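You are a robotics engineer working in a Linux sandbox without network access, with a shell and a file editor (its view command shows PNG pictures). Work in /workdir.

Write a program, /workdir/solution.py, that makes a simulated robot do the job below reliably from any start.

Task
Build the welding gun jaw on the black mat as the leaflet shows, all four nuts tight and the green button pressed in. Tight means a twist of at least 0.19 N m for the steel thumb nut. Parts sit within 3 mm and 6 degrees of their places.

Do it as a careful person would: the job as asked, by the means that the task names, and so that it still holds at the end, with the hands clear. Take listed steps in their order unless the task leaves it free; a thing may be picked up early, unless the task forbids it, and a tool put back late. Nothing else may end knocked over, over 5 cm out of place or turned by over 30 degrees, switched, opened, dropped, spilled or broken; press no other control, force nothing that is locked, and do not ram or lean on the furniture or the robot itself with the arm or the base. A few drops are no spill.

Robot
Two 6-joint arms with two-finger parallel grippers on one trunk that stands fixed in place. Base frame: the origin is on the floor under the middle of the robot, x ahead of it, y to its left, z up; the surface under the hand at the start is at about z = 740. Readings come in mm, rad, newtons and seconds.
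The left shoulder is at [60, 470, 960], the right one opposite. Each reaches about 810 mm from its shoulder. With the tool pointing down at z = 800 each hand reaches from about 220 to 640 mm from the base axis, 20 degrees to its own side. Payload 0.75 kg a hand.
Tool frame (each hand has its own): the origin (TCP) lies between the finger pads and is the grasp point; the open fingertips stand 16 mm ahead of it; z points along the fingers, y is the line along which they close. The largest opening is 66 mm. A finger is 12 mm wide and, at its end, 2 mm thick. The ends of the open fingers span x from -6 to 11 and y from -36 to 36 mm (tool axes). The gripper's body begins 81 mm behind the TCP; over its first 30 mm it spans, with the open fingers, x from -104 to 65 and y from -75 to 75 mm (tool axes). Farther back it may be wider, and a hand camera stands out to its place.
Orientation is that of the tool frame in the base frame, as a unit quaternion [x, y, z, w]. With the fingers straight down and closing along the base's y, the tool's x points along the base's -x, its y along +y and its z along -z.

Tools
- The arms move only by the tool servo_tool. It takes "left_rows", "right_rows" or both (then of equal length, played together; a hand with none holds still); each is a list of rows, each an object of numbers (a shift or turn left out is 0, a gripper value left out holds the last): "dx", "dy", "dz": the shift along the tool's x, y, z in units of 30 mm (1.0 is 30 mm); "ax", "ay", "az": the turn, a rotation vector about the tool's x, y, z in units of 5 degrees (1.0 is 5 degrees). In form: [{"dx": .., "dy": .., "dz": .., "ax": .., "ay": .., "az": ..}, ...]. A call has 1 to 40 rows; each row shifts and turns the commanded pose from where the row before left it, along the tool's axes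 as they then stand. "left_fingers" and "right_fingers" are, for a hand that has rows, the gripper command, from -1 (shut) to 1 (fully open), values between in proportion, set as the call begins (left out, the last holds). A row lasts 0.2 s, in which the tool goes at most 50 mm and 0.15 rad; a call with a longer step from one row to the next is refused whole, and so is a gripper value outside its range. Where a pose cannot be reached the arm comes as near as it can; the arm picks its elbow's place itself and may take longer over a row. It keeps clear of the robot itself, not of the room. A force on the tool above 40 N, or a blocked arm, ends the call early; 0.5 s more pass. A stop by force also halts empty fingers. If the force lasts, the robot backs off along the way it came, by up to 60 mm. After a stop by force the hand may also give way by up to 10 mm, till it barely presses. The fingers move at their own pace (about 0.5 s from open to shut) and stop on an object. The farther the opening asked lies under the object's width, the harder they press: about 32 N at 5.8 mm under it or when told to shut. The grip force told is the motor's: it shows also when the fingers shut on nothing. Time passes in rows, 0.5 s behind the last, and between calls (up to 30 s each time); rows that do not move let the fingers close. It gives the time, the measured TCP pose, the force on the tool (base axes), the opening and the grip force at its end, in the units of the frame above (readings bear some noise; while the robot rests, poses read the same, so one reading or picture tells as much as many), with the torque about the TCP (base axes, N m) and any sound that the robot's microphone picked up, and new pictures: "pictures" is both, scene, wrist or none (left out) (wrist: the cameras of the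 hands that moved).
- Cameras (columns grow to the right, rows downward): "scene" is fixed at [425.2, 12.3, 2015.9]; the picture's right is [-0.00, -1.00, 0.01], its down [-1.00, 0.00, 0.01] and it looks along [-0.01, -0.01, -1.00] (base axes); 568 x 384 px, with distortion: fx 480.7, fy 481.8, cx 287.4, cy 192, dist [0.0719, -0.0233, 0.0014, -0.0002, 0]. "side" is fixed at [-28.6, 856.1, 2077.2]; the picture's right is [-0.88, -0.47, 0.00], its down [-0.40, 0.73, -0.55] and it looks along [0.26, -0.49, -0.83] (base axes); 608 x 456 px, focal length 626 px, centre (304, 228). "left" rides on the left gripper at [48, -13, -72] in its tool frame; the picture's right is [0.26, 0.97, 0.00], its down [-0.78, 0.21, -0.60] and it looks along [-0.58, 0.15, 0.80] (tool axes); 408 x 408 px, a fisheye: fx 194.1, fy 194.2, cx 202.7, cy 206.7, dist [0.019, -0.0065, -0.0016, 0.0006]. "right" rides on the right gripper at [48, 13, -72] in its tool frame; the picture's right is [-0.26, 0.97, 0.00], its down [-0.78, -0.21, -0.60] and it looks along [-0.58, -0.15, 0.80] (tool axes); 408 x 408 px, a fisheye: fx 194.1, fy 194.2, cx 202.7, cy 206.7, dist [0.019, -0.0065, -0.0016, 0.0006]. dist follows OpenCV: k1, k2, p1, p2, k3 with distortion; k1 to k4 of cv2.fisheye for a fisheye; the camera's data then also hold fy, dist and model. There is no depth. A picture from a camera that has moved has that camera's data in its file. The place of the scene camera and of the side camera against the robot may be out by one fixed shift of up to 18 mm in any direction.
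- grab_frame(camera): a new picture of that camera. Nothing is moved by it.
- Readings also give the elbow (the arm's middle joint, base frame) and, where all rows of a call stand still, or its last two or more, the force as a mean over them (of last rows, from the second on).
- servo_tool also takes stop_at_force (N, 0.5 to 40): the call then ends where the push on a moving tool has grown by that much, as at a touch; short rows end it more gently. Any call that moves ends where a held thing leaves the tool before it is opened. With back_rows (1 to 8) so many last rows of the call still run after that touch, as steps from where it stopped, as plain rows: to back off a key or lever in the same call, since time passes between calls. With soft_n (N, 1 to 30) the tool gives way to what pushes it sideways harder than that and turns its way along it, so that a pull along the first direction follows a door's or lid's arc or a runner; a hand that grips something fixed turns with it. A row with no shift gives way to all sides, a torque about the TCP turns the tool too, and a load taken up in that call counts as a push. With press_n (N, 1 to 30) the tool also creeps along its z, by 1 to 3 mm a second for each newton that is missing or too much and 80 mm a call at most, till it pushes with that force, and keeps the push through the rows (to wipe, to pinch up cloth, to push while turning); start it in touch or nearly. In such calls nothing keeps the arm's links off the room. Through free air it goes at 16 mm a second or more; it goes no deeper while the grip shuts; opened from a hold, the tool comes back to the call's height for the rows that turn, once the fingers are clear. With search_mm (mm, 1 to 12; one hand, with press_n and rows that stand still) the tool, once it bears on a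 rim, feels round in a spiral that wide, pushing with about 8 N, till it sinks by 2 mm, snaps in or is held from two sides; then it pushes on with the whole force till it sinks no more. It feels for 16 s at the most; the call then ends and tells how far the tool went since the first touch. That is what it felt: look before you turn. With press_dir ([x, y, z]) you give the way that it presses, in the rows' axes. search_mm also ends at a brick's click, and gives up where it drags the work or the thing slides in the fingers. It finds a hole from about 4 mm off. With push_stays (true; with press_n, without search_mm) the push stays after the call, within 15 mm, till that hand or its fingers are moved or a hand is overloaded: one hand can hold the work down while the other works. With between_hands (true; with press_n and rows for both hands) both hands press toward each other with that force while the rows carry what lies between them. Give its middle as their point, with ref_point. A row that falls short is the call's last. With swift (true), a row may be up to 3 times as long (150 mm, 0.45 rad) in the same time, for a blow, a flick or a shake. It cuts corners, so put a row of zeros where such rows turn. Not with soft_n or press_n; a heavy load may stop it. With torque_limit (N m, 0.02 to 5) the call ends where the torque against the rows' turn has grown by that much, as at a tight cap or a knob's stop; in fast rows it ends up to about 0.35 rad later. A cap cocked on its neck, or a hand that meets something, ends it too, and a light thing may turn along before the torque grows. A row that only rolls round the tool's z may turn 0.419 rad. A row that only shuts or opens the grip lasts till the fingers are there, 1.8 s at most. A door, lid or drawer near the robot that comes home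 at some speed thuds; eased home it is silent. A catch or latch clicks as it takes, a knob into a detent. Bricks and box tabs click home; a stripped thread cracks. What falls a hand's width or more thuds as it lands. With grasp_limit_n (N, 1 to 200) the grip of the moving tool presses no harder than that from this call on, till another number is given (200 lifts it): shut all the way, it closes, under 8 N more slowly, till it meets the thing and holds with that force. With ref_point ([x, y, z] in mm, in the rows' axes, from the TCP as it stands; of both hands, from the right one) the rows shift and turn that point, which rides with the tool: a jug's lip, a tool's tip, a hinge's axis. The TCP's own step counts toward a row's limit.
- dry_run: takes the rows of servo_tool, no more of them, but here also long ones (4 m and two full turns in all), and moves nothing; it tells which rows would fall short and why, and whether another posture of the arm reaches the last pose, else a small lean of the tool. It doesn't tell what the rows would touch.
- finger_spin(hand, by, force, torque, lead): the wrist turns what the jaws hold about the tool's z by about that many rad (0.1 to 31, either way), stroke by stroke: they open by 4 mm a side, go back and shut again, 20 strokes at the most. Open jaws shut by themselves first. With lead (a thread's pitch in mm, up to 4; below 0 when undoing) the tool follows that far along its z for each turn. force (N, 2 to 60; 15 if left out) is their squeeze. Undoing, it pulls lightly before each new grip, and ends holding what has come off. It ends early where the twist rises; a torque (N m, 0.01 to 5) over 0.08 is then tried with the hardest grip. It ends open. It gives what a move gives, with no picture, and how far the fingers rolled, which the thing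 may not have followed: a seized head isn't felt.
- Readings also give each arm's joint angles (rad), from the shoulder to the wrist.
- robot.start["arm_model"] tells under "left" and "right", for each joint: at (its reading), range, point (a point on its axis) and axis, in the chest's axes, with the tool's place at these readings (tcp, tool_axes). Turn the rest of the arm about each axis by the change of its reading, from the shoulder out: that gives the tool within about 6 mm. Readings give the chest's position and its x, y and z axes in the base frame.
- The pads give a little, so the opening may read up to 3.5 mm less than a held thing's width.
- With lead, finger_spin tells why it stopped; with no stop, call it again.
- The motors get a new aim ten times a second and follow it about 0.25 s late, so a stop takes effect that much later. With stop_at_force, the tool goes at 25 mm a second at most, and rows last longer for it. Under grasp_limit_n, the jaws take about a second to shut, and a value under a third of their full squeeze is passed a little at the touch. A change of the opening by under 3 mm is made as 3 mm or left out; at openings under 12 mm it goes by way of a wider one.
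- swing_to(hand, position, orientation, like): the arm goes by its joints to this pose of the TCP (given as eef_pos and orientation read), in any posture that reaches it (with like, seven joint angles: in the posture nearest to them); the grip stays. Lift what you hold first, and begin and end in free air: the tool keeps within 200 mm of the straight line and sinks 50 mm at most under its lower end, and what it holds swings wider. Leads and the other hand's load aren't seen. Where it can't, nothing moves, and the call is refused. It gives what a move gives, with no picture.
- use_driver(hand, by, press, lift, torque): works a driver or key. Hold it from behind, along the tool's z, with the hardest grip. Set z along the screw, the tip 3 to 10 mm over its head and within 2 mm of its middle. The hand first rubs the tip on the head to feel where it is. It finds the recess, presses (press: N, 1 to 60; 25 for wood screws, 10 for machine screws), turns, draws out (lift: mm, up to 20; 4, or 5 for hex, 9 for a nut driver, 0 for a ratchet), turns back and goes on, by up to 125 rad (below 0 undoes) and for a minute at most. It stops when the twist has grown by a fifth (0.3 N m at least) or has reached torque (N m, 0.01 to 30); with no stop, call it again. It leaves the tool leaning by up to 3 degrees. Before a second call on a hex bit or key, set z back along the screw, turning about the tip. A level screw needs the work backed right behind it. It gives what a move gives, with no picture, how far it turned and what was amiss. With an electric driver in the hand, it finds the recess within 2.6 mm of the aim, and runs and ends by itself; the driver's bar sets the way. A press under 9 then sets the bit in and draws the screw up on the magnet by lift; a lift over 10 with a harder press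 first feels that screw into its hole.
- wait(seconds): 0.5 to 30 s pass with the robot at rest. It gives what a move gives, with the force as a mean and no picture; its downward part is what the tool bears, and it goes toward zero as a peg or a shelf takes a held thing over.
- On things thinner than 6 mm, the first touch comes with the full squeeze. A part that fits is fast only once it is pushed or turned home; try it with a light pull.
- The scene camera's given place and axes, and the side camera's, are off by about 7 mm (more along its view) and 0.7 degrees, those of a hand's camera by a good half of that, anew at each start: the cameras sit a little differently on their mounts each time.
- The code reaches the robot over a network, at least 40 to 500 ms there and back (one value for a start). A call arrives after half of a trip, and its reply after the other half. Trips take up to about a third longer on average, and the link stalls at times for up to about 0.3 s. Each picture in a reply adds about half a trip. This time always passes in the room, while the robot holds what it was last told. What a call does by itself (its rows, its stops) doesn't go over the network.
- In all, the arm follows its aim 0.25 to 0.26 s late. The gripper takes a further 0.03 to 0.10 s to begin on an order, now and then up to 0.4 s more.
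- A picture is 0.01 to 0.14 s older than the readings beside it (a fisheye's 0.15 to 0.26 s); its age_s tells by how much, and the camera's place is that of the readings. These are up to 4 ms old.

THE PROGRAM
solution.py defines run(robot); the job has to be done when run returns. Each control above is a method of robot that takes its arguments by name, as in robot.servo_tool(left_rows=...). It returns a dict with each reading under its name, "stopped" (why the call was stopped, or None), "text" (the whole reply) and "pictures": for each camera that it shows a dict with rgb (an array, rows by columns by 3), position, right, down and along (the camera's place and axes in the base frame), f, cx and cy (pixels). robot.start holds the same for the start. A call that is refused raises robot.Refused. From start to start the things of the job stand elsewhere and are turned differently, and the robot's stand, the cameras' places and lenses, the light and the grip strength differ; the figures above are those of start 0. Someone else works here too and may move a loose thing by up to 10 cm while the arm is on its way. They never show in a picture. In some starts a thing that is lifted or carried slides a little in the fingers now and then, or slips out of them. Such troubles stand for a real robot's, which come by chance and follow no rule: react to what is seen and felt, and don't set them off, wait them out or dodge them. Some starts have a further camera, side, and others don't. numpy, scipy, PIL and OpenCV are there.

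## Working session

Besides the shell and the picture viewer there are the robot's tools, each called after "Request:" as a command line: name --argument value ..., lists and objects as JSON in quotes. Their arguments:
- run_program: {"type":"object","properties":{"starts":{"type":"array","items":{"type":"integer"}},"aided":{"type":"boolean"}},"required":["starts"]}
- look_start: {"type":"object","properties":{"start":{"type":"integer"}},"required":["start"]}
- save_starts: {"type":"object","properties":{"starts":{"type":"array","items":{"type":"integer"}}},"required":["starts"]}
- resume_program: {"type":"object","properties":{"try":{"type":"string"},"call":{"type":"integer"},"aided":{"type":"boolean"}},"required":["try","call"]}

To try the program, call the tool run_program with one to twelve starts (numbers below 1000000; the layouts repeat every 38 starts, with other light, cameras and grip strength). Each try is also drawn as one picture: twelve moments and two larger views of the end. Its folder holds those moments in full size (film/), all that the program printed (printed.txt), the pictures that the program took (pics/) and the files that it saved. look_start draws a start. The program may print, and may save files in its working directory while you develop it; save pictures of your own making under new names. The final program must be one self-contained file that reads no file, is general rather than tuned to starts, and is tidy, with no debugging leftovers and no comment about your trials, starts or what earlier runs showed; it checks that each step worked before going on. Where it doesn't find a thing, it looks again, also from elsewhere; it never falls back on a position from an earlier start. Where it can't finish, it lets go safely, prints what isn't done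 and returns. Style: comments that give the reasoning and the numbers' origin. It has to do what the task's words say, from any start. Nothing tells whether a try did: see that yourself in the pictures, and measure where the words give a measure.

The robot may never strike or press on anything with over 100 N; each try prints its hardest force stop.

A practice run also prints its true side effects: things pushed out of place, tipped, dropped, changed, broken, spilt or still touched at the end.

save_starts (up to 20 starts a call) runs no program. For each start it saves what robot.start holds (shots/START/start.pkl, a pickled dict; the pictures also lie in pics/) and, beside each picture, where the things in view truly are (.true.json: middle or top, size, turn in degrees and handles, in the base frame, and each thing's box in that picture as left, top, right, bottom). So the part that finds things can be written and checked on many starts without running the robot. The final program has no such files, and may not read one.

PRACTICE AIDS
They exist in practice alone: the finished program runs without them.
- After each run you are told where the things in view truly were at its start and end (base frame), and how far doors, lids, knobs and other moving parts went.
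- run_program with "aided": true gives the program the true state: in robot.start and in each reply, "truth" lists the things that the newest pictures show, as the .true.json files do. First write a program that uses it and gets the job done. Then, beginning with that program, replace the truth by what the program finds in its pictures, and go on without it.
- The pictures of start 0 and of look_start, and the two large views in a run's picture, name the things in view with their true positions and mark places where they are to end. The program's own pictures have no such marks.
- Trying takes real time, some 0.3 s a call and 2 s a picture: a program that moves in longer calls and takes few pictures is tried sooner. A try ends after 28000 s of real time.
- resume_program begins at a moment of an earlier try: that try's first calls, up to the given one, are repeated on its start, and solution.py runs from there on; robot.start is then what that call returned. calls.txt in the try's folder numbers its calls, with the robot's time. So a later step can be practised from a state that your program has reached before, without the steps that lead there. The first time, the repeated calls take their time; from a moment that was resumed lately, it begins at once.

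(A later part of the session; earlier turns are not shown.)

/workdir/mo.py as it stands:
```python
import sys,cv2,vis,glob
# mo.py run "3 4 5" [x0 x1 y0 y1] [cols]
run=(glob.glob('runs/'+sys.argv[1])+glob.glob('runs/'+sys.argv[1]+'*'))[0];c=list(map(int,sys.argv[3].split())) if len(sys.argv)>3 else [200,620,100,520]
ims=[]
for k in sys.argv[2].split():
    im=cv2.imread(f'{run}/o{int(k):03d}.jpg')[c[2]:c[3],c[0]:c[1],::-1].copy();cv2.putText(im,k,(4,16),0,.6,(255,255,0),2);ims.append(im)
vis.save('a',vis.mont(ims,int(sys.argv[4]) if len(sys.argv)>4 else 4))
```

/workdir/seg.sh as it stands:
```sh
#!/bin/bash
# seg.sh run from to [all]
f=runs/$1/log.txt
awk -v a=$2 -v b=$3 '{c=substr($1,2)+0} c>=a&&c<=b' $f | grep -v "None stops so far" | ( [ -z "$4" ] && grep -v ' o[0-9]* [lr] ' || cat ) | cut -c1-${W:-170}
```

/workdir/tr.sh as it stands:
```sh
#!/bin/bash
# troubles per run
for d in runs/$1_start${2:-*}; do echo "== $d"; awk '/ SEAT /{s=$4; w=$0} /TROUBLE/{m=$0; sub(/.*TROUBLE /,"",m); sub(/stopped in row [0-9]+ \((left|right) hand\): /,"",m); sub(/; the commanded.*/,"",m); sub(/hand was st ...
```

```bash
cd /workdir && cat src/j_build.py | sed -n 1,330p
```

```text
# ----------------------------------------------------------------------------------------------
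# Building: the leaflet's steps, and fitting a held part over its studs
# ----------------------------------------------------------------------------------------------
class Seat:
    """A part's place in the base plate's frame. gates: the heights at which a close fit begins on the way
    down. drop: how far the part may slide by itself, if the gripper has no room. tips: how it is
    expected to tip until the handle plate holds it down. on: the tipping seat that it lies on."""

    def __init__(self, kind, xy, z, gates, drop=0, tips=None, on=None, home=None):
        self.kind, self.T, self.gates, self.drop, self.tips, self.on, self.home = kind, flat_pose(*xy, z), gates, drop, tips, on, home
        self.thing, self.twist, self.done = None, 0, False
        self.place, self.left_at = None, None  # where the part should have come to rest, and where it was let go

    @property
    def tipped(self):
        if self.on:
            return self.on.thing.local @ inverse(self.on.T)
        return np.eye(4) if self.tips is None else self.tips

    @property
    def steady(self):
        return self.on is None and self.tips is None and self.kind not in (CYLINDER, PIN)


def tipping(edge, towards, degrees):
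    """The motion of something that tips over an edge of what it lies on."""
    return pose(edge, rot(unit(np.cross(Z, towards)) * degrees * DEG)) @ pose(-np.array(edge))


def leaflet_steps():
    A, B, P, C = STUDS.values()
    between = np.add(A, B) / 2
    sleeves = 38.0  # the tops of the bush and the sleeves, 30 mm on the plate's 8
    # Both arms are heavier at their tubes, and tip as far as their holes' play or the mat lets them.
    straight = Seat(STRAIGHT, A, 14, [sleeves], 1, tipping((112.5, 0, 14), X, 4))
    hooked = Seat(HOOKED, P, 14, [sleeves], 1, tipping((142, 59, 14), (0.92, 0.38, 0), 6.5))
    return [Seat(BUSH, P, 8, [SHORT], 25), Seat(SLEEVE, A, 8, [LONG], 25), Seat(SLEEVE, B, 8, [LONG], 25),
            Seat(WHITE_WASHER, P, 8, [sleeves], 12), Seat(STRIP, between, 8, [sleeves], 5), straight, hooked,
            Seat(WHITE_WASHER, P, 32, [sleeves], 2, on=hooked), Seat(STRIP, between, 32, [sleeves], 2, on=straight),
            Seat(CYLINDER, C, 8, [SHORT], 1), Seat(SPACER, C, 20, [SHORT], 25), Seat(PIN, LEVER_HOLE, 14, [28, 20], 2, home=14),
            Seat(TOP, A, 38, [LONG, SHORT], 1, home=38), Seat(BROWN_WASHER, A, 46, [LONG], 8), Seat(BROWN_WASHER, B, 46, [LONG], 8),
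            # A nut sinks 3 mm before its thread begins, and is home 8 mm lower.
            *(Seat(NUT, stud, top - 3, [top + 1], 1, home=top - 11) for stud, top in ((A, LONG), (B, LONG), (P, SHORT), (C, SHORT))),
            Seat(BUTTON, BUTTON_HOLE, 43, [46], home=39)]


class Fitting:
    """Brings a held part down to its seat."""

    def __init__(self, builder, arm, seat, end):
        self.builder, self.arm, self.seat, self.end, self.base, self.thing = builder, arm, seat, end, builder.base, arm.held
        self.gate = seat.gates[0]
        self.grip = self.thing.local

    @property
    def place(self):
        """Where the part belongs, in the base plate's frame. The rod's eye and the pin go where the lever truly is."""
        T, scene = self.seat.T, self.builder.scene
        lever = lambda: apply(scene.one(HOOKED).local, (0, 50, 6))
        if self.seat.kind is CYLINDER:
            T = T @ flat_pose(0, 0, 0, azimuth(lever() - T[:3, 3]))
        if self.seat.kind is PIN:
            T = flat_pose(*(lever() if self.gate < 25 else apply(scene.one(CYLINDER).local, (125, 0, 20)))[:2], T[2, 3])
        return T @ self.end["twin"]  # the look-alike that the part is held as

    @property
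    def miss(self):
        return gap(self.place, inverse(self.base.T) @ self.thing.T)

    @property
    def height(self):
        """Of the part's lowest face, at the hole that is nearest to the fingers."""
        return self.seat.T[2, 3] + (apply(inverse(self.base.T) @ self.thing.T, self.key) - apply(self.place, self.key))[2]

    @property
    def askew(self):
        """Whether it has met a rim and swung in the pads; a part's play on its stud allows it 9 degrees at most."""
        return norm(self.miss[3:5]) > 11 * DEG

    @property
    def entered(self):
        """Whether it is past the gate's rim, and not beside it; a strip can rest on one sleeve while it dips onto the other."""
        other_end = 47.5 * abs(self.miss[4]) - 0.6 if self.seat.kind is STRIP else 0
        return self.height + max(other_end, 0) <= self.gate - 2.2 and norm(self.miss[:2]) < 5 and not self.askew

    @property
    def key(self):
        return np.array({STRAIGHT: (95, 0, 0), TOP: (55, 45, 0)}.get(self.seat.kind, (0, 0, 0)), float)

    def target(self, height, aside=(0, 0), turn=0):
        """The tool's pose for the part at this height. If a touch has tilted it in the pads, the tool doesn't follow."""
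        wanted = self.base.T @ shifted(self.place, np.r_[aside, height - self.seat.T[2, 3]]) @ flat_pose(0, 0, 0, turn)
        tool = wanted @ inverse(self.grip)
        tool = nudged(tool, gap(tool @ self.thing.local, wanted) * (0, 0, 0, 0, 0, not self.seat.kind.profile))
        return shifted(tool, apply(wanted, self.key) - apply(tool @ self.thing.local, self.key))

    def look(self, touched=True):
        arm, thing, scene = self.arm, self.thing, self.builder.scene
        thing.loosen(about_middle(thing.kind, thing.local, thing.wobble(0.3, 0.7)))
        if touched:
            self.base.loosen(Builder.JOSTLED)
        view = self.builder.watch(arm)
        for kind in {CYLINDER: (HOOKED,), PIN: (HOOKED, CYLINDER)}.get(thing.kind, ()):
            scene.one(kind).loosen(spread(0.2, (0.3, 0.3, 0.3 + 0.5 * touched)))
            self.builder.track(scene.one(kind), [view])
        scene.drop_views()
        if not touched:
            self.grip = thing.local

    def go(self, *heights, step=20.0, pace=8, touched=True):
        targets = [self.target(height) for height in heights]
        if self.arm.tool.slack(targets[-1]) < -5 * DEG:
            raise Trouble(f"the {self.seat.kind.name} has swung so that its seat is out of reach")
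        self.arm.follow(self.arm.line(*targets, step=step), pace, picture=True, free=not touched)
        self.look(touched)

    def wobble(self, height):
        """Rubs the part round on the rim in a spiral, turning it a little to and fro, so that it drops in."""
        turns = np.arange(14) * np.pi / 4
        circle = np.minimum(1 + turns / 2, 3)[:, None] * np.c_[np.cos(turns), np.sin(turns)]
        twists = np.sin(1.5 * turns) * (0.8 * DEG if self.seat.kind in (STRIP, STRAIGHT, TOP) else 0)
        poses = [self.target(height, aside, twist) for aside, twist in zip(circle, twists)] + [self.target(height)]
        self.arm.follow([self.arm.tool.readings_for(T) for T in poses], picture=True, free=False)
        self.look()

    def approach(self):
        """Comes down to the studs' tops in free air, so that the last look is a close one."""
        if self.height > max(self.gate, LONG) + 25:
            self.go(max(self.gate, LONG) + 12, pace=12, touched=False)
        elif self.seat.kind in (CYLINDER, PIN):
            self.look(False)
        if self.gate < SHORT and self.seat.kind not in (PIN, BUTTON):
            self.go(LONG + 5, pace=12, touched=False)

    def enter(self, gate):
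        """Gets the part past the rim at a gate."""
        self.gate = gate
        for _ in range(5):
            first = gate == self.seat.gates[0]
            if self.askew:  # the tool takes the swing up in free air
                self.go(gate + 12, touched=False)
            self.go(*(gate + above for above in ((9, 3) if first else (2,))), touched=not first)
            depth = 8 if self.seat.on else 6  # the arm pushes with about 1.5 N for each mm that it falls short
            self.go(gate - depth, step=2, pace=3)
            if not self.entered and not self.askew:
                self.wobble(gate - depth + 1)
            if self.entered:
                return
        raise Trouble(f"the {self.seat.kind.name} does not go on")

    def lower(self):
        """Goes down to the seat in stages, so that a jam is met with 25 N at most. A small part that still jams is left to slide by itself."""
        goal, jams, large = self.seat.T[2, 3] + self.end["rise"], 0, self.seat.kind in LARGE
        while self.height > goal + 1.5 and jams < (4 if large and self.height > goal + 8 else 2):
            before = self.height
            self.go(max(goal - 1, before - 16), step=5, pace=6)
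            if self.height > max(goal + 1.5, before - 4):
                jams += 1
                if large and self.height > goal + 8 and norm(self.miss[3:5]) > 3.5 * DEG:  # cocked on its stud: the tool levels it
                    self.grip = self.thing.local
                    self.go(self.height + 3, step=5, pace=6)
                else:
                    self.wobble(max(self.height - 5, goal - 2))
        if large and self.height > goal + 8:
            raise Trouble(f"the {self.seat.kind.name} jams on the way down")


class Screwing:
    """Runs a nut down its stud and tightens it, stroke by stroke.

    Where the arm cannot stand upright over the stud, the leaning hand swings round it on a cone.
    """
    PITCH, HEAD, OPENING = 1.25, 10.0, 36.0  # an M8 thread; the middle of the nut's head; 6 mm clear on each side
    STEP = 7.5 * DEG
    # N m: where the nut plainly bears; as the task asks; and enough, since the pads slip at 0.22 to 0.33.
    SNUG, TIGHT, AMPLE = 0.1, 0.19, 0.28
    IDLE = 0.04  # the wrist's own friction, as it reads while a free nut is turned

    def __init__(self, builder, seat):
        self.builder, self.seat, self.nut, self.base = builder, seat, seat.thing, builder.base
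        stroke = self.longest_stroke(0) or self.longest_stroke(1.5)
        if not stroke:
            raise Trouble("no hand can turn the nut")
        self.arm, self.grip, self.turns = stroke
        self.turn = None  # where on its way round the hand is

    @property
    def foot(self):
        return self.nut.local[2, 3]

    def tool(self, turn, foot, grip=None):
        return self.base.T @ flat_pose(*self.seat.T[:2, 3], foot, turn) @ (self.grip if grip is None else grip)

    def longest_stroke(self, grace):
        """The arm, the grip and the run of clockwise turns that have both reach and room all the way down, given grace (mm and degrees)."""
        ground = Ground([thing for thing in self.builder.scene.things if thing is not self.nut])
        turns, best = -self.STEP * np.arange(96), (0,)
        # The first lean puts the wrist right over the stud. The tips stay 3 mm above the washer.
        for lean in (-PAD_X / (HAND + 11), *np.radians(np.r_[10:46:5, -10:-46:-5])):
            grip = pose(self.HEAD * Z, rot(Y * lean) @ DOWN) @ pose((-PAD_X, 0, 7 - TIP_Z))
            poses = np.array([[self.tool(turn, foot, grip) for turn in turns[:48]] for foot in (self.seat.home, LONG + 10)])
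            for arm in self.builder.arms:
                slack, run = arm.tool.slack(poses).min(0), 0
                able = [s > (2 - 2 * grace) * DEG and ground.wants(arm, T, (24, self.OPENING))[1].max() < 1 + grace for s, T in zip(slack, poses[0])]
                for k, ok in enumerate(able + able):
                    run = min(run + 1, 44) * ok
                    worth = (run - 1) * (1 - abs(lean)) * (1 + 0.02 * (arm is self.builder.busy))
                    if worth > best[0]:
                        best = (worth, arm, grip, turns[k + 1 - run:k + 1])
        return best[0] and len(best[3]) >= (4 if grace else 7) and best[1:]

    def look(self):
        self.base.loosen(Builder.JOSTLED)
        self.nut.loosen(spread((0.05, 0.05, 0.7), (0.2, 0.2, 0)))
        seen = self.builder.track(self.nut, [self.builder.watch(self.arm, self.nut)])
        self.builder.scene.drop_views()
        return seen

    def readings(self, turns, sink=0.0):
        """The joints' way through these turns, from where the shoulder and the elbow now are."""
        move = self.arm.by_wrist(self.tool(turns[0], self.foot), apply(self.base.T, (*self.seat.T[:2, 3], self.foot + self.HEAD)))
        return [self.arm.tool.readings_for(move @ self.tool(turn, self.foot - sink * (turns[0] - turn) / (2 * np.pi))) for turn in turns]

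    def take_up(self, turn, within):
        """Opens, goes to a turn, and makes sure that the pads are at the nut's head, within so many mm sideways."""
        arm = self.arm
        if self.turn is None:
            self.builder.travel(arm, self.tool(turn, self.foot), opening=self.OPENING, picture=True)
            self.look()
            self.turn = turn
        back, self.turn = np.linspace(self.turn, turn, int(abs(self.turn - turn) / self.STEP + 1.5)), turn
        arm.follow([arm.q] * 3 + [arm.tool.readings_for(self.tool(turn, self.foot)) for turn in back], opening=self.OPENING, picture=True)
        if not self.look() and not self.look():
            raise Trouble("the nut has come off its stud")
        for _ in range(3):
            miss = gap(self.tool(turn, self.foot), arm.T)[:3]
            if -2 - min(self.foot - self.seat.home, 1) < miss[2] < 2 and norm(miss[:2]) < within:
                break
            arm.follow(arm.line(self.tool(turn, self.foot)), 8)

    def twists(self, turns, steps):
        """Shuts the fingers and goes through turns, so many steps at a time. Yields the twist felt after each part."""
        arm, path = self.arm, self.readings(turns, self.PITCH)
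        for k in range(1, len(path), steps):
            reply = arm.follow(path[:1] * 4 * (k == 1) + path[k:k + steps], free=False, opening=0, torque_limit=self.AMPLE)
            if arm.width < 20:
                raise Trouble("the fingers have lost the nut")
            self.turn = turns[np.argmin([norm(q - arm.q) for q in path])]
            yield reply[arm.side + "_wrist_torque"][2] - self.IDLE
            if reply["stopped"]:
                return

    def run_down(self):
        """Makes long strokes until the nut bears.

        Pads that go on slipping round a tight nut work their way off it. From snug to slipping is
        about 40 degrees, so for the last turns the twist is felt that often.
        """
        for _ in range(int(12 * 2 * np.pi / (self.turns[0] - self.turns[-1])) + 3):
            self.take_up(self.turns[0], 4)
            left = self.foot - self.seat.home
            snug = any(twist > self.SNUG and left < 5 for twist in self.twists(self.turns, 5 if left < 3.7 else len(self.turns)))
            self.nut.local = shifted(self.nut.local, Z * (self.turn - self.turns[0]) / (2 * np.pi) * self.PITCH)
            if snug:
                return
        raise Trouble("the nut does not run down")

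    def wrench(self):
        """One short stroke, which ends where the pads begin to slip over the head's twelve flats. Gives the greatest twist."""
        turns, peak = self.turns[max(len(self.turns) // 2 - 3, 0):][:7], 0
        self.take_up(turns[0], 2.5)
        for twist in self.twists(turns, 1):
            peak = max(peak, twist)
            if peak > self.AMPLE or self.TIGHT < peak > twist + 0.05:
                break
        return peak

    def tighten(self):
        """Turns the nut until its twist is ample, or is enough and rises no more from stroke to stroke. Gives that twist."""
        before = self.seat.twist
        if not before:
            self.run_down()
        for _ in range(10):
            twist = self.wrench()
            if twist > self.AMPLE or min(twist, before) > self.TIGHT + 0.01 and abs(twist - before) < 0.035:
                break
            before = twist
        arm = self.arm
        arm.follow([arm.q] * 3 + arm.line(shifted(arm.T, 25 * Z)), 15, picture=True, opening=self.OPENING)
        return max(twist, before)


Ghost = namedtuple("Ghost", "shape T")  # something that is yet to come


class Builder(Hands):
    JOSTLED = spread((0.8, 0.8, 0), (0, 0, 0.4))  # the base plate lies loose, and any touch may shift it

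    def __init__(self, robot):
        super().__init__(robot)
        self.seats = leaflet_steps()
        self.surveys, self.swivels = 0, 0
        self.found_at = None  # the base plate's pose on the mat at the start

    @property
    def base(self):
        return self.scene.one(BASE)

    def survey(self):
        """Looks over the whole bench with both hands' cameras, and finds what is on it."""
        scene, again = self.scene, self.surveys % 2 == 1
        self.surveys += 1
        for arm in self.arms:
            arm.swing(arm.tool.solve(self.home(arm)))
        for arm in self.arms:
            for T in self.stations(arm, again):
                q = arm.tool.readings_for(T)
                arm.follow(np.linspace(arm.q, q, int(abs(q - arm.q).max() / 0.12) + 2)[1:], picture=True, opening=OPEN)
                scene.take(arm, arm.reply["pictures"].pop(arm.side))
            arm.swing(arm.tool.solve(self.home(arm)))
            views = [view for view in scene.views if view.arm is arm]
            arm.wood = wood_colour(views)
            if not arm.calibrated:
                arm.calibrated = any(scene.calibrate(views[k:k + 2]) for k in range(0, len(views) - 1, 2))
        if not scene.find_furniture():
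            raise Trouble("the base plate was not found")
        scene.find_small(Relief(scene.views))
        scene.drop_views()
```

```bash
cd /workdir && cat src/j_build.py | sed -n 330,690p
```

```text
        scene.drop_views()
        self.found_at = inverse(scene.one(MAT).T) @ self.base.T
        return True

    @property
    def work(self):
        """The base plate, and what sits on it in a known pose."""
        return [self.base] + [seat.thing for seat in self.seats if seat.thing and seat.thing.sure]

    def watch(self, arm, unsure=None):
        """A look at the work, and a second with more doubt if the work doesn't show where it should."""
        for least in (0.55, 0.45):
            view = self.look(arm, unsure)
            work = [thing for thing in self.work if thing is not unsure]
            found = [thing for thing in work if thing in view.used]
            if found and view.steadied.share(*found) > least or not self.scene.sightings(view, work, least=25):
                return view
            self.base.loosen(50 * self.JOSTLED)
        raise Trouble("the base plate is not where it was")

    def find_work(self):
        """Makes sure where the base plate is, since a mishap may have shoved it far."""
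        scene, base, work = self.scene, self.base, self.work
        marker = next((thing for thing in work if thing.kind is TOP), base)
        believed, offset = base.T, inverse(marker.T) @ base.T

        def fit_at(T):
            base.reset(T, about_middle(BASE, T, RESTING + spread((5, 5, 0), (0, 0, 3))))
            match = scene.fit(scene.views, work)
            return match.share() if match else 0, match

        try:
            for thing in work:
                thing.sure = False
            self.look_round(base)
            share, match = fit_at(believed)
            if share < 0.65:
                relief, loose = Relief(self.visit(self.round_about(base.middle))), [t for t in scene.all(TOP) if not t.built]
                found = relief.search(marker.kind, np.eye(3), marker.T[2, 3] - TABLE, scene.random, loose, "black" if marker is base else None)
                share, match = fit_at(max([believed] + [T @ offset for _, T in found], key=lambda T: fit_at(T)[0]))
            if share < 0.5:
                fit_at(believed)
                raise Trouble("the base plate was not found again")
            match.keep()
        finally:
            scene.drop_views()
            for thing in work:
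                thing.sure = True

    def recover(self):
        super().recover()
        if self.base:
            self.find_work()

    def seat_stop(self, seat, base=None):
        lift = (LONG if seat.kind not in (PIN, BUTTON) else seat.gates[0]) + 6 - seat.T[2, 3]
        raised = apply(seat.tipped, seat.T[:3, 3])[2] - seat.T[2, 3] + 1 if seat.on and base is None else 0
        return Stop(seat.kind, (self.base.T if base is None else base) @ shifted(seat.T, raised * Z), lift, seat.drop, True)

    def next_leg(self, thing, seat, stuck=()):
        """A leg that takes a part towards its seat, or (with no seat) out of the way; or else a part that has to go first.

        Parts go by way of the bench where they have to be turned over or change hands.
        """
        planner = Planner(self.scene, self.arms, thing, stuck)
        goals = [self.seat_stop(seat)] if seat else planner.spots(thing.middle)
        hindrances = [rider for T in [thing.T] + [goal.T for goal in goals[:1]] for rider in planner.riders(T)] if thing.kind in LARGE else []
        leg, spots = None, []
        # The margins shrink until there is a way, and for a part that has been round the bench to no avail.
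        for grace in () if hindrances else (0, 1.5, 3, 5)[min(thing.legs // 3, 2):]:
            leg = planner.plan(goals, spots, grace=grace)
            if seat and not spots and (not leg or leg["cost"] > 2.3):
                spots = planner.spots((thing.middle + self.base.middle) / 2)
                leg = planner.plan(goals, spots, grace=grace)
            if leg:
                hindrances = sorted(leg["start"]["blockers"] | leg["end"]["blockers"] if seat else (), key=lambda other: norm(other.middle - thing.middle))
                break
        if hindrances and not Planner(self.scene, self.arms, hindrances[0]).can_lift(3):
            return self.next_leg(thing, seat, (*stuck, hindrances[0]))
        if seat and not leg and not hindrances:  # a large neighbour may leave the fingers no room
            hindrances = [other for other in self.scene.all(*LARGE) if other is not thing and not other.built
                          and norm(other.cloud - apply(thing.T, thing.kind.centre)).min() < 40]
        if not leg and not hindrances:
            raise Trouble(f"there is no way to move the {thing.kind.name}")
        return leg, next(iter(hindrances), None)

    def carry(self, thing, seat=None):
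        """Picks a part up and takes it one leg on."""
        if not self.examine(thing):
            return
        leg, hindrance = self.next_leg(thing, seat)
        if hindrance:
            return self.carry(hindrance)
        arm, last = leg["arm"], leg["stop"].fussy
        self.close_on(thing, leg)
        self.take_hold(arm, thing)
        self.lift(arm, 35)
        end = self.bring(arm, [self.seat_stop(seat) if last else leg["stop"]])
        if not end:
            self.set_aside(arm)
        elif last:
            self.fit(arm, seat, end)
        else:
            self.put_down(arm, end)

    def fit(self, arm, seat, end):
        arm.tried.append(end["tool"])
        for either in self.arms:
            either.snapped = False
        fitting = Fitting(self, arm, seat, end)
        try:
            fitting.approach()
            for gate in seat.gates:
                fitting.enter(gate)
            fitting.lower()
        except Trouble:  # if it has slipped out here, it may well have dropped into place; the check will tell
            arm.servo([{}] * 2)
            if not arm.emptied:
                raise
        seat.place = seat.tipped @ fitting.place
        thing = self.let_go(arm, end["opening"], self.base)
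        seat.left_at = thing.local
        thing.reset(seat.place, RESTING, self.base)
        seat.thing, thing.built = thing, True
        self.base.loosen(4 * self.JOSTLED)
        arm.follow(arm.line(shifted(arm.T, 25 * Z)), 15, picture=True, free=False)

    def check(self, seat, above):
        """Makes sure that a part that has been let go sits in its place, at most so many mm high; if not, it counts as loose again.

        Gives the share of its lines that show.
        """
        thing, expected = seat.thing, seat.thing.local
        stuck = [(seat.left_at, about_middle(thing.kind, seat.left_at, thing.wobble((1, 1, 4), 3)))]
        # One picture from above can mislead; before the part is taken off again, it is seen from two sides.
        # The pin's head looks much like the eye under it, so its likeness has to be the better.
        for views, least, others in ((lambda: [self.look(self.busy, thing)], 0.7 if seat.kind is PIN else 0.45, ()),
                                     (lambda: self.look_round(thing), 0.4, stuck)):
            thing.reset(expected, about_middle(thing.kind, expected, thing.wobble((0.4, 0.4, 1.5), 1 if seat.steady else 1.5)), self.base)
            seen = self.track(thing, views(), least, others)
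            self.scene.drop_views()
            off = apply(thing.local, thing.shape.middle) - apply(seat.place, thing.shape.middle)
            lowest = apply(thing.local, thing.shape.cloud)[:, 2].min() - seat.T[2, 3]  # tells if it lies on a rim, however it should tip
            if seen and norm(off[:2]) < 4 and max(off[2], lowest + 1) < above:
                thing.sure = seat.steady
                return seen
        seat.thing, thing.built = None, False
        thing.hang_on(None)
        raise Trouble(f"the {seat.kind.name} does not sit right")

    def press(self, thing, forces):
        """Pushes on a part with the shut fingertips, with one force after another until it snaps in."""
        top = np.r_[thing.kind.centre[:2], thing.kind.height]
        tips = [pose(top, rot(Z * turn * DEG) @ rot(Y * lean * DEG) @ DOWN) @ pose((-PAD_X, 0, -TIP_Z))
                for lean in range(-45, 46, 3) for turn in range(0, 1 if thing.kind.profile else 360, 30)]
        grips = dict(T=np.array(tips), width=np.zeros(len(tips)), cost=np.zeros(len(tips)))
        leg = Planner(self.scene, self.arms, thing).plan([Stop(thing.kind, thing.T, 15, 0, True)], (), grips, self.arms, 2)
        if not leg:
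            raise Trouble(f"no hand can press the {thing.kind.name}")
        arm, tool = leg["arm"], inverse(self.base.T) @ leg["end"]["tool"]
        self.travel(arm, self.base.T @ tool, picture=True, opening=0)
        for above in (5, -2):
            self.glance(arm)
            arm.follow(arm.line(shifted(self.base.T @ tool, above * Z)), 6, picture=True, free=above > 0)
        self.glance(arm)
        for force in forces:
            if not arm.snapped:
                arm.push(force)
        arm.follow(arm.line(shifted(arm.T, 25 * Z)), 15, picture=True, opening=OPEN, free=False)
        self.base.loosen(self.JOSTLED)
        thing.loosen(spread((0, 0, 2), 0))
        self.track(thing, [self.watch(arm, thing)])
        self.scene.drop_views()

    def square_up(self):
        """Turns the hooked arm back on its bush, if a touch has taken its lever's hole out of the eye's reach. Tells whether it was in reach."""
        hooked, swivelling = self.scene.one(HOOKED), [thing for thing in self.scene.all(HOOKED, CYLINDER) if thing.built]
        views = self.look_round(hooked)
        for thing in swivelling:
            thing.loosen(spread(0.2, (0.3, 0.3, 4)))
            self.track(thing, views)
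        self.scene.drop_views()
        turn = -heading(hooked.local)
        if abs(turn) < 2 * DEG or self.swivels >= 6:  # that is 1.7 mm at the hole, which the pin's and the cylinder's play make up for
            return True
        self.swivels += 1
        pivot = flat_pose(*STUDS["P"], 0)
        goal = pivot @ flat_pose(0, 0, 0, turn) @ inverse(pivot) @ hooked.local
        leg = Planner(self.scene, self.arms, hooked).plan([Stop(HOOKED, self.base.T @ goal, 10, 2)], (), grips_of(HOOKED, HOOKED_ENDS), grace=2)
        if not leg:
            return True
        arm, grip = leg["arm"], inverse(leg["seen at"]) @ leg["start"]["tool"]
        self.close_on(hooked, leg)
        for _ in range(2):
            arm.follow(arm.line(self.base.T @ goal @ grip, step=4), 6, free=False)
        hooked.local = goal
        self.base.loosen(4 * self.JOSTLED)
        self.withdraw(arm, leg["start"]["opening"])
        return False

    def withdraw(self, arm, opening):
        """Lets go of a part of the work, and rises clear of it."""
        arm.servo([{}] * 3, opening=opening)
        arm.follow(arm.line(shifted(arm.T, 25 * Z)), 15, picture=True, free=False)
        self.glance(arm)

    def tighten(self, seat):
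        seat.twist = Screwing(self, seat).tighten()
        return True

    def work_at(self, seat):
        """Does the next thing that one step of the leaflet needs, and tells whether that was the last."""
        if not seat.thing:
            if seat.kind in (CYLINDER, PIN) and not self.square_up():
                return False
            spare = [thing for thing in self.scene.all(seat.kind) if not thing.built]
            if spare:
                self.carry(min(spare, key=lambda thing: norm(thing.middle - self.base.middle)), seat)
            else:
                self.search(seat.kind)
            return False
        seen = self.check(seat, 6.5 if seat.kind is PIN else 4)
        for arm in self.arms:
            arm.tried = []
        high = lambda: apply(seat.thing.local, seat.thing.kind.centre)[2] - seat.thing.kind.centre[2] > seat.home + 1.8
        # The pin binds if the eye and the lever's hole are not quite in line, and the plate has the tipped arms to level.
        if seat.kind in (PIN, TOP) and high() or seat.kind is PIN and seen < 0.7:
            self.press(seat.thing, (8,) if seat.kind is PIN else (25,))
            self.check(seat, 2.6)
        if seat.kind is NUT:
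            self.tighten(seat)
        # The button sinks only 2 mm as it goes in, so its snap is surer than the picture.
        snapped = lambda: any(arm.snapped for arm in self.arms)
        if seat.kind is BUTTON and not snapped():
            self.press(seat.thing, (12, 20, 30))
            if not snapped() and high():
                raise Trouble("the button has not gone in")
        seat.done = True
        return True

    def slide_leg(self, handle, goal):
        planner = Planner(self.scene, self.arms, handle)
        legs = (planner.plan([Stop(handle.kind, goal @ handle.local, 10, 80)], grace=grace) for grace in (0, 1.5))
        return next(filter(None, legs), None)

    def outlook(self, place):
        """What will stand where, with 5 mm to spare, once the base plate has been slid to a place and the jaw is built on it."""
        way = [Ghost(BASE.shape, nudged(self.base.T, share * gap(self.base.T, place))) for share in (0.25, 0.5, 0.75, 1)]
        return way + [Ghost(seat.kind.shape, place @ shifted(seat.T, 5 * Z)) for seat in self.seats if seat.kind in LARGE or seat.kind is NUT]

    def workplace(self, handle):
        """Where the base plate has to be for the hands to reach all seats: as it lies, if that will do."""
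        telling = [seat for seat in self.seats if seat.kind in (STRAIGHT, HOOKED, CYLINDER, TOP)] + self.seats[-3:-1]  # and the far nuts

        def efforts(base):
            stops = [self.seat_stop(seat, base) for seat in telling]
            for stop, seat in zip(stops, telling):
                stop.rate(self.arms, {name: column[Planner.grips(seat.kind)["cost"] < 0.5] for name, column in Planner.grips(seat.kind).items()})
            return np.array([stop.best.min() * (0.5 if seat.kind is NUT else 1) for stop, seat in zip(stops, telling)])

        # An effort of 0.6 is a lean of about 25 degrees, and 1.4 one of 40. Only the latter is worth a long way.
        worst = efforts(self.base.T)[:4].max()
        if worst < 0.6:
            return self.base.T
        ground = Ground([thing for thing in self.scene.things if thing is not self.base and not thing.built and thing.kind not in SMALL])
        loose = Ground([thing for thing in self.scene.all(*SMALL) if not thing.built])
        places = []
        for x, y, turn in itertools.product(range(-45, 136 if worst > 1.4 else 16, 15), (0, -15, -30, -45), (-12, 0, 12)):
            T = self.base.T @ flat_pose(x + 60, y + 50, 0, turn * DEG) @ pose((-60, -50, 0))
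            taken = np.vstack([apply(ghost.T, ghost.shape.cloud[::4]) for ghost in self.outlook(T)])
            if ground.under(taken, 7).max() < TABLE + 4:
                # Each mm that the plate hangs over the mat's edge (25 mm off at the left and the front) counts extra.
                cost = efforts(T).sum() + 0.003 * np.hypot(x, y) + 0.01 * (abs(turn) + max(-x - 25, 0) + max(-y - 25, 0))
                places.append((cost + 0.3 * (loose.under(taken, 5).max() > TABLE + 4), T))
        places.sort(key=lambda entry: entry[0])
        return next((T for cost, T in places[:30] if cost < np.inf and self.slide_leg(handle, T)), self.base.T)

    def make_room(self):
        """Clears away one small part that the work will bury or shield from the hands. Tells whether there was none."""
        ghosts = self.scene.ghosts
        coming = Ground(ghosts)
        for thing in self.scene.all(*SMALL):
            if not thing.built and min(norm(apply(ghost.T, ghost.shape.cloud) - thing.middle).min() for ghost in ghosts) < 150:
                buried = coming.under(thing.cloud, 5).max() > TABLE + 4
                if (buried or not Planner(self.scene, self.arms, thing, ghosts).can_lift(1.5)) and Planner(self.scene, self.arms, thing).can_lift(3):
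                    self.carry(thing)
                    return False
        return True

    def slide(self, handle, goal, within):
        """Draws the base plate to a pose on the mat by a part that sits on it. Tells whether it has got within so many mm."""
        base, mat = self.base, self.scene.one(MAT)
        miss = lambda: norm((apply(mat.T @ goal, BASE.shape.cloud) - base.cloud)[:, :2]).max()
        if miss() < within:
            return True
        leg = self.slide_leg(handle, mat.T @ goal)
        if not leg:
            raise Trouble("no hand can slide the base plate")
        arm, level = leg["arm"], np.array([1, 1, 0, 0, 0, 1])
        self.close_on(handle, leg)
        first, lag = arm.T, 3
        try:
            base.hang_on(arm.tool)
            for _ in range(12):
                # The plate's friction keeps the soft arm behind its aim, so the aim lies that much beyond the goal.
                # The finished jaw weighs 2 kg, and slides more easily if the hand bears some of that.
                lacks = gap(arm.T, mat.T @ goal @ inverse(base.T) @ arm.T) * level
                lead = np.r_[lag * unit(lacks[:3]) + 5 * Z * (handle.kind is TOP), np.clip(3 * lacks[3:], -3 * DEG, 3 * DEG)]
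                aim = nudged(first, gap(first, arm.T) * level + lacks + lead)
                arm.follow(arm.line(aim), 10, picture=True, free=False)
                lag = min(norm(gap(arm.T, aim)[:2]), 15)
                base.loosen(spread(1.5, 1))
                self.glance(arm)
                if miss() < 0.6 * within:
                    break
            arm.follow([arm.q], free=False)
        finally:
            base.hang_on(None)
            base.reset(flat_pose(*base.T[:2, 3], (mat.T @ goal)[2, 3], heading(base.T)), RESTING + 4 * self.JOSTLED)
        self.withdraw(arm, leg["start"]["opening"])
        return miss() < within

    def attempt(self, step, *arguments, patience=3):
        """A step that helps, but without which the job may still succeed."""
        try:
            self.persist(step, *arguments, patience=patience)
        except Trouble as trouble:
            print("Going on although", trouble)

    def build(self):
        if not self.base:
            self.persist(self.survey, patience=3)
            self.persist(self.take_stock)
        for before, seat in zip([None] + self.seats, self.seats):
            # The first strip is the first part by which a hand can both draw and turn the plate.
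            if seat.kind is STRAIGHT and not seat.thing:
                place = self.workplace(before.thing)
                self.scene.ghosts = self.outlook(place)
                self.attempt(self.make_room)
                self.attempt(self.slide, before.thing, inverse(self.scene.one(MAT).T) @ place, 6)
            # A nut eases off a little while the others draw the plate down, so all get a second turn.
            if seat.kind is BUTTON and not seat.thing:
                for other in self.seats:
                    if other.kind is NUT:
                        self.attempt(self.tighten, other)
            if not seat.done:
                self.persist(self.work_at, seat)
        self.attempt(self.slide, self.scene.one(TOP), self.found_at, 2.3, patience=2)

    def leave(self):
        """Empties the busy hand, if need be, and takes it away from the work."""
        self.lost = []
        self.attempt(lambda: self.park() or True)

    def undone(self):
        return [f"{seat.kind.name} (step {k})" for k, seat in enumerate(self.seats, 1)
                if not seat.done or seat.kind is NUT and seat.twist < Screwing.TIGHT]
```

```bash
cd /workdir && ./seg.sh 056_start98 276 290 all; ls runs/056_start98/o*.jpg | wc -l
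```

```text
[276 806s]   hold w16.7 mid [ 2.74 -0.01 12.15] left 33.6
[277 808s]    track black spacer 0.56
[277 808s]    o182 l 0.82 s1.1 n1 F[-1.13 -0.55 -2.75] w16.7 z794 cpu0.0
[277 808s]   plan left g4 cost 1.02  -> GOAL [472. 208. 762.] tilt 1 q6 39 open 34 rise 0.0  cpu0.0
[278 814s]    track black spacer 0.52
[278 814s]    o183 l 0.84 s2.1 n5 F[ 1.17 -0.56  1.06] w16.7 z842 cpu0.1
[279 816s]    track black spacer 0.52
[279 816s]    o184 l 0.74 s1.4 n5 F[ 0.58 -0.29  1.24] w16.7 z824 cpu0.1
[279 816s]      gate 57.0 h 60.2 miss [-1.44  0.87 -0.96 -0.15 -0.04]
[280 818s]    track black spacer 0.46
[280 818s]    o185 l 0.77 s2.0 n5 F[ 1.66 -0.87  1.2 ] w16.7 z815 cpu0.1
[280 818s]      gate 57.0 h 50.8 miss [-0.15  0.41 -0.24 -0.13 -0.03]
[281 820s]    track black spacer 0.00
[281 820s]    o186 l 0.75 s1.4 n5 F[ 1.87 -1.28  1.43] w16.7 z798 cpu0.1
[281 820s]      gate 57.0 h 34.0 miss [-0.23 -0.47  0.07 -0.2   0.65]
[282 822s]    track black spacer 0.00
[282 822s]    o187 l 0.76 s1.1 n5 F[-3.15  1.91  1.8 ] w16.7 z784 cpu0.1
[282 822s]      gate 57.0 h 19.3 miss [-0.14 -0.51 -0.02 -0.2   0.27]
[284 825s]    o188 l 0.79 s1.7 n5 F[-0.59  0.59 -2.52] w33.8 z806 cpu0.0
[284 825s]    track black spacer 0.00
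[285 828s]    o189 l 0.79 s1.2 n6 F[ 5.11 -3.03 -1.31] w65.7 z831 cpu0.1
[286 832s]    o190 l 0.85 s0.7 n4 F[ 0.51  0.05 -2.22] w65.7 z832 cpu0.0
[286 832s]    track black spacer 0.00
[286 832s]   TROUBLE the black spacer does not sit right
[290 837s]    o191 l 0.84 s0.8 n5 F[-0.7   0.17 -2.75] w65.7 z870 cpu0.1
485
```

```bash
cd /workdir && python3 mo.py 056_start98 "182 185 186 187 188 189 190 191" "230 610 130 510" 4; ./seg.sh 056_start98 286 330 | head -30
```

```text
[286 832s]    track black spacer 0.00
[286 832s]   TROUBLE the black spacer does not sit right
[292 843s]   WORK at [373.  198.2] -87.4 cpu0.2
[294 849s]   confirm black spacer False [473. 207. 771.] [] cpu0.3
[294 849s]    track black spacer 0.00
[294 849s]   SEARCH black spacer [473.47 207.37 755.  ]
[301 872s]   confirm black spacer False [473.  19. 774.] [] cpu0.2
[303 881s]   confirm black spacer False [414. 322. 757.] [('pin', 3, 0.46, 153)] cpu1.3
[305 889s]   confirm black spacer False [500. 440. 767.] [('pin', 7, 0.42, 147), ('pin', -4, 0.26, 88)] cpu1.0
[307 897s]   confirm black spacer False [414. 396. 757.] [] cpu1.2
[309 907s]   confirm black spacer False [456.  30. 787.] [] cpu0.3
[311 915s]   confirm black spacer False [506. 370. 757.] [('pin', 6, 0.42, 146), ('pin', -6, 0.21, 88), ('nut', -12, 0.26, 47)] cpu1.1
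[313 924s]   confirm black spacer False [358. 220. 749.] [] cpu1.2
[315 932s]   confirm black spacer False [418. 154. 777.] [] cpu1.0
```

View /workdir/v/a.png

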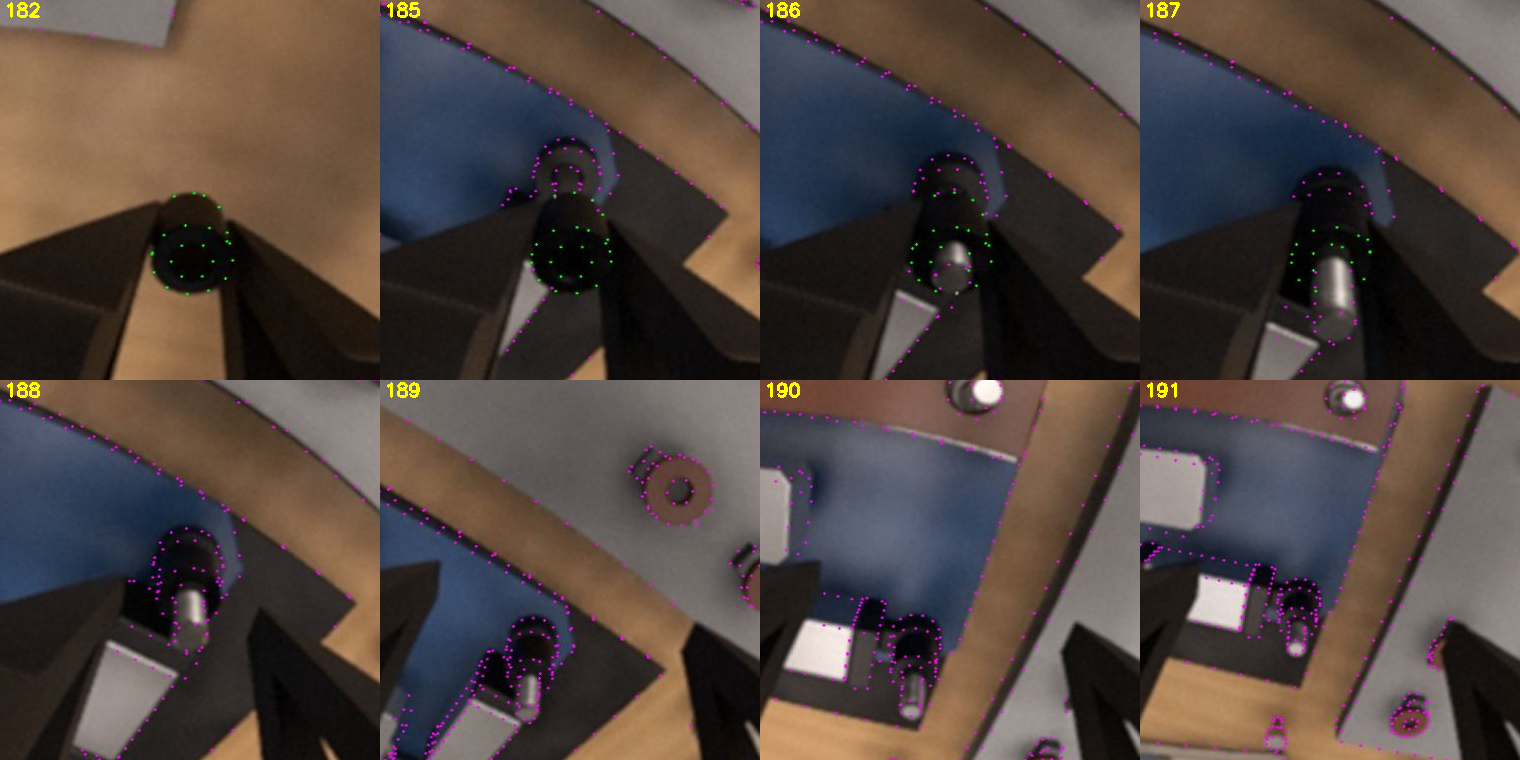

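```bash
cd /workdir && ./tr.sh 056 87; grep -n "SEAT\|SLIDE\|slide" runs/056_start87/log.txt | cut -c1-80 | tr '\n' '|' | cut -c1-1800; echo; ./seg.sh 056_start87 525 600 | cut -c1-150
```

```text
== runs/056_start87
[184] s8 the right the held thing left the tool | [251] s9 the left the held thing left the tool | [560] s17 the thumb nut does not sit right | [729] s17 the thumb nut was not found | 
5:[30 136s] SEAT 0 brass bush wall 386 cpu 54|28:[45 179s] SEAT 1 white sleeve wall 463 cpu 56|53:[60 221s] SEAT 2 white sleeve wall 586 cpu 58|76:[75 265s] SEAT 3 white washer wall 636 cpu 59|99:[90 308s] SEAT 4 brown strip wall 685 cpu 62|142:[121 410s] SLIDE [-31.05  39.39  -0.02   0.    -0.01 -12.  ]|150:[130 441s]   slide True [ 3.13  0.2  -0.01 -0.04 -0.08 -0.12]|151:[130 441s] SEAT 5 straight arm wall 827 cpu 74|174:[145 482s] SEAT 6 hooked arm wall 870 cpu 75|209:[164 550s] SEAT 7 white washer wall 957 cpu 77|228:[176 587s] SEAT 8 brown strip wall 997 cpu 79|278:[226 759s] SEAT 9 air cylinder wall 1147 cpu 88|350:[279 940s] SEAT 10 black spacer wall 1285 cpu 98|376:[292 985s] SEAT 11 link pin wall 1325 cpu 100|408:[311 1045s] SEAT 11 link pin wall 1388 cpu 102|411:[312 1046s] SEAT 12 handle plate wall 1390 cpu 102|448:[346 1178s] SEAT 12 handle plate wall 1486 cpu 104|451:[347 1179s] SEAT 13 brown washer wall 1487 cpu 105|473:[360 1219s] SEAT 14 brown washer wall 1527 cpu 107|492:[373 1254s] SEAT 15 thumb nut wall 1562 cpu 110|507:[385 1296s] SEAT 15 thumb nut wall 1596 cpu 112|558:[476 1568s] SEAT 16 thumb nut wall 1991 cpu 114|575:[488 1601s] SEAT 16 thumb nut wall 2024 cpu 116|608:[544 1811s] SEAT 17 thumb nut wall 2335 cpu 118|625:[557 1850s] SEAT 17 thumb nut wall 2391 cpu 120|833:[750 2648s] SEAT 17 thumb nut wall 2987 cpu 191|931:[867 2998s] SEAT 18 thumb nut wall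 3532 cpu 195|1017:[949 3336s] SEAT 18 thumb nut wall 3836 cpu 223|

[525 1758s]    made 322 M[-0.03, -0.04, 0.01, 0.0, -0.01, -0.01, 0.02, 0.02, -0.04] F[ 1.4 -2.5  1.8] w24.0
[528 1772s]    foot 1.8 miss [ 0.1 -0.8  0.4] base [466.7 207.1] -101.3
[536 1790s]    made 300 M[-0.02, 0.02, 0.0, -0.01, -0.01, -0.04, 0.07, 0.19] F[ 1.2 -0.4  7.1] w23.6
[538 1798s]    foot 1.1 miss [-0.6 -0.4 -1.1] base [466.3 207.1] -101.5
[540 1802s]    made 15 M[0.23, 0.12] F[-7.3  7.7 -0.2] w23.9
[541 1804s]    foot 1.2 miss [-0.9  0.4  0. ] base [466.  206.9] -101.5
[543 1809s]    made 15 M[0.23, 0.11] F[-9.   8.6  2.2] w23.9
[544 1811s]   TIGHT 0.23 foot 1.2
[544 1811s] SEAT 17 thumb nut wall 2335 cpu 118
[546 1820s]   confirm thumb nut True [419. 351. 749.] [('nut', 105, 0.76, 1), ('nut', 83, 0.49, 147), ('nut', 73, 0.51, 43), ('nut', 64, 0.52, 35)] cp
[546 1820s]   plan left g0 cost 1.14 tilt 1 q6 -19 open 40 rise 0.0  -> GOAL [491.  80. 797.] tilt 0 q6 -0 open 40 rise 0.0  cpu0.1
[550 1831s]   hold w24.0 mid [ 2.6   0.   11.54] left 24.5
[551 1833s]   plan left g4 cost 1.09  -> GOAL [491.  80. 797.] tilt 2 q6 15 open 41 rise 0.0  cpu0.0
[554 1843s]    track thumb nut 0.00
[554 1843s]      gate 58.0 h 53.2 miss [ 2.72  3.91  0.9  -0.33 -0.03]
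[555 1847s]    track thumb nut 0.00
[555 1847s]      gate 58.0 h 51.7 miss [ 2.89  3.82  1.37 -0.44 -0.44]
[557 1850s] SEAT 17 thumb nut wall 2391 cpu 120
[558 1852s]    track thumb nut 0.00
[560 1859s]    track thumb nut 0.00
[560 1859s]   TROUBLE the thumb nut does not sit right
[566 1872s]   WORK at [466.3 207.2] -101.4 cpu0.2
[568 1878s]   confirm thumb nut False [492.  80. 805.] [('pin', 2, 0.58, 140)] cpu1.7
[568 1878s]    track thumb nut 0.00
[568 1878s]   SEARCH thumb nut [492.03  79.68 755.  ]
[575 1912s]   confirm thumb nut False [486. 237. 752.] [('nut', 20, 0.67, 62), ('nut', 15, 0.59, 62), ('nut', 8, 0.33, 116)] cpu0.6
[577 1919s]   confirm thumb nut False [466. 184. 756.] [] cpu0.2
[579 1926s]   confirm thumb nut False [438.  90. 796.] [] cpu0.2
[581 1933s]   confirm thumb nut False [446. 138. 776.] [] cpu0.2
[585 1950s]   confirm thumb nut False [502. -54. 766.] [] cpu0.2
[589 1966s]   confirm thumb nut False [560. 288. 756.] [] cpu0.8
[591 1975s]   confirm thumb nut False [504.   2. 776.] [('washer', -11, 0.44, 49)] cpu0.8
[595 1993s]   confirm thumb nut False [446. -58. 748.] [] cpu0.8
```

```bash
cd /workdir && cat x4.py; sed -n 66,120p dv.py
```

```text
spy(Builder,'square_up',lambda s,r,dt:(say('  SQUARE',r,'lever',apply(s.scene.one(HOOKED).local,(0,50,6)),'yaw',round(heading(s.scene.one(HOOKED).local)/DEG,1),'cyl',s.scene.one(CYLINDER) and round(heading(s.scene.one(CYLINDER).local)/DEG,1)),truths(s,names='hooked'),truths(s,names='cylinder')))
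def main(robot):
    B=start(robot);t=time.process_time()
    try: B.build()
    except Trouble as e: B.upset=True;say('GAVE UP',e);print('gave up',e);checkpoint(B,'fail')
    B.lost=[];B.leave();say('DONE',B.undone(),'cpu',time.process_time()-t);print('end',round(Dev.t),B.undone()[:3],[round(s.twist,2) for s in B.seats[15:19]])
def _look(s,v,dt,arm,unsure=None):
    m=v.steadied;say(f'   o{Dev.n} {arm.side[0]}',m and f'{m.share():.2f} s{np.sqrt(max(m.pull@m.steps,0)):.1f} n{len(m.sightings)}',f'F{arm.force} w{arm.width:.1f} z{arm.T[2,3]:.0f}',f'cpu{dt:.1f}');overlay(s.scene,v)
spy(Hands,'look',_look)
spy(Finder,'identify',lambda s,r,dt,*a,**k:setattr(s,'answers',r))
spy(Hands,'track',lambda s,r,dt,t,*a,**k:(r<.7) and say(f'   track {t.kind.name} {r:.2f}'))
def _plan(s,r,dt,goals,between=(),grips=None,arms=None,grace=0):
    if not r: return say(f'  plan NONE cpu{dt:.1f}')
    f=lambda e:f"tilt {np.arccos(-e['tool'][2,2])/DEG:.0f} q6 {r['arm'].tool.solve(e['tool'])[5]/DEG:.0f} open {e['opening']:.0f} rise {e['rise']:.1f} {[b.kind.name for b in e['blockers']] or ''}" if e else ''
    say(f"  plan {r['arm'].side} g{grace} cost {r['cost']:.2f} {f(r['start'])} -> {'GOAL' if r['stop'] in goals else 'spot'} {r['stop'].T[:3,3].round()} {f(r['end'])} cpu{dt:.1f}")
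spy(Planner,'plan',_plan)
spy(Finder,'confirm',lambda s,r,dt,t:say('  confirm',t.kind.name,r,t.middle.round(),[(k.name.split()[1],round(float(m)),round(float(sh),2),round(np.arccos(T[2,2])/DEG)) for m,sh,k,T in s.answers],f'cpu{dt:.1f}'))
spy(Hands,'take_hold',lambda s,r,dt,a,t:say(f'  hold w{a.width:.1f} mid',apply(t.local,t.shape.middle),a.side,a.reply[a.side+'_grip_force']))
def _follow(s,r,dt,path,*a,**k):
    if len(path) and s.aim is not None: Dev.moves.append(dict(side=s.side,path=np.array(path),q=s.q,cmd=s.tool.solve(s.aim),lean=s.lean.copy(),f=s.force,free=k.get('free',True),held=s.held and s.held.kind.name,call=Dev.calls,learned=s.learned+s.droop))
Dev.moves=[]
spy(Arm,'follow',_follow)
spy(Hands,'search',lambda s,r,dt,*a:say('  found',[t.middle.round() for t in s.scene.all(a[0])]),lambda s,k,near=None:say('  SEARCH',k.name,near))
def _take(s,v,dt,arm,pic):
    if Dev.survey is not None: Dev.survey.append((arm.side,dict({k:x for k,x in arm.reply.items() if k!='truth'},pictures={arm.side:pic})))
Dev.survey=None
spy(Scene,'take',_take)
def _surveyed(B,r,dt):
    pickle.dump(dict(start={k:v for k,v in B.arms[0].robot.start.items()},log=Dev.survey),open('survey.pkl','wb'));Dev.survey=None
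spy(Builder,'survey',_surveyed,lambda B:setattr(Dev,'survey',[]))
def _cf(s,t):
    Dev.cf+=1
    if Dev.cf<12: s.answers=None;PK(open(f'cf_{Dev.calls}.pkl','wb')).dump((s,t))
Dev.cf=0
spy(Finder,'confirm',None,_cf)
def start(robot):
    robot=Counted(robot);Dev.B=B=restore(robot) or Builder(robot);return B
def run(robot):
    try: main(robot)
    except Exception: say(traceback.format_exc());print(traceback.format_exc()[-200:]);Dev.B and checkpoint(Dev.B,'fail')
    pickle.dump(Dev.moves,open('moves.pkl','wb'))
def truths(B,arm=None,names=None):
    out=[]
    for a in [B.busy or B.arms[0]]:
        for t in a.reply.get('truth') or []:
            if isinstance(t,dict) and norm((np.array(t['centre'])-B.base.middle)[:2])<170 and t not in out: out.append(t)
    for t in out:
        if names is None or names in t['name']: say('    TRUE',t['name'],apply(inverse(B.base.T),t['centre']).round(1),'yaw',t['yaw'],'tilt',t['tilt'],'foot/top',np.array(t['foot_top_z'])-742.3)

def upgrade(B):
    B.__dict__.setdefault('misses',{});B.__dict__.setdefault('swivels',0);[t.__dict__.setdefault('legs',0) for t in B.scene.things];[(a.__dict__.setdefault('tried',[]),a.__dict__.setdefault('source',None)) for a in B.arms]
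    for a in B.arms: a.__dict__.setdefault('heavy',11.4);a.__dict__.setdefault('snapped',False)
    for a in B.arms: a.tool.__dict__.setdefault('payload',0.);a.__dict__.setdefault('held_width',a.width);a.__dict__.setdefault('calibrated',True)
    B.scene.__dict__.setdefault('vacant',[]);B.scene.__dict__.setdefault('phantoms',[]);[t.__dict__.setdefault('missed',0) for t in B.scene.things];B.scene.__dict__.setdefault('ghosts',[]);[t.__dict__.setdefault('doubtful',False) for t in B.scene.things];B.__dict__.setdefault('lost',[]);B.__dict__.setdefault('found_at',flat_pose(125,50,2.6,np.pi));B.__dict__.setdefault('upset',False)
    for old,new in zip(B.seats,leaflet_steps()):
        keep=dict(thing=old.thing,done=getattr(old,'done',old.thing is not None),place=getattr(old,'place',old.T),twist=getattr(old,'twist',0),left_at=getattr(old,'left_at',old.T));old.__dict__.clear();old.__dict__.update(new.__dict__);old.__dict__.update(keep)
    B.seats[7].on=B.seats[6];B.seats[8].on=B.seats[5]
def _check(s,r,dt,seat,*a):
    t=seat.thing;say('  RESULT',apply(t.local,t.shape.middle)-apply(seat.place,t.shape.middle),'z',t.local[2,3].round(1),'tilt',(np.arccos(min(1,abs(t.local[2,2])))/DEG).round(1),'base',s.base.T[:2,3],round(heading(s.base.T)/DEG,1))
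    truths(s,names=seat.kind.name.split()[-1] if seat.kind not in(STRAIGHT,HOOKED) else seat.kind.name.split()[0])
spy(Builder,'check',_check)
```

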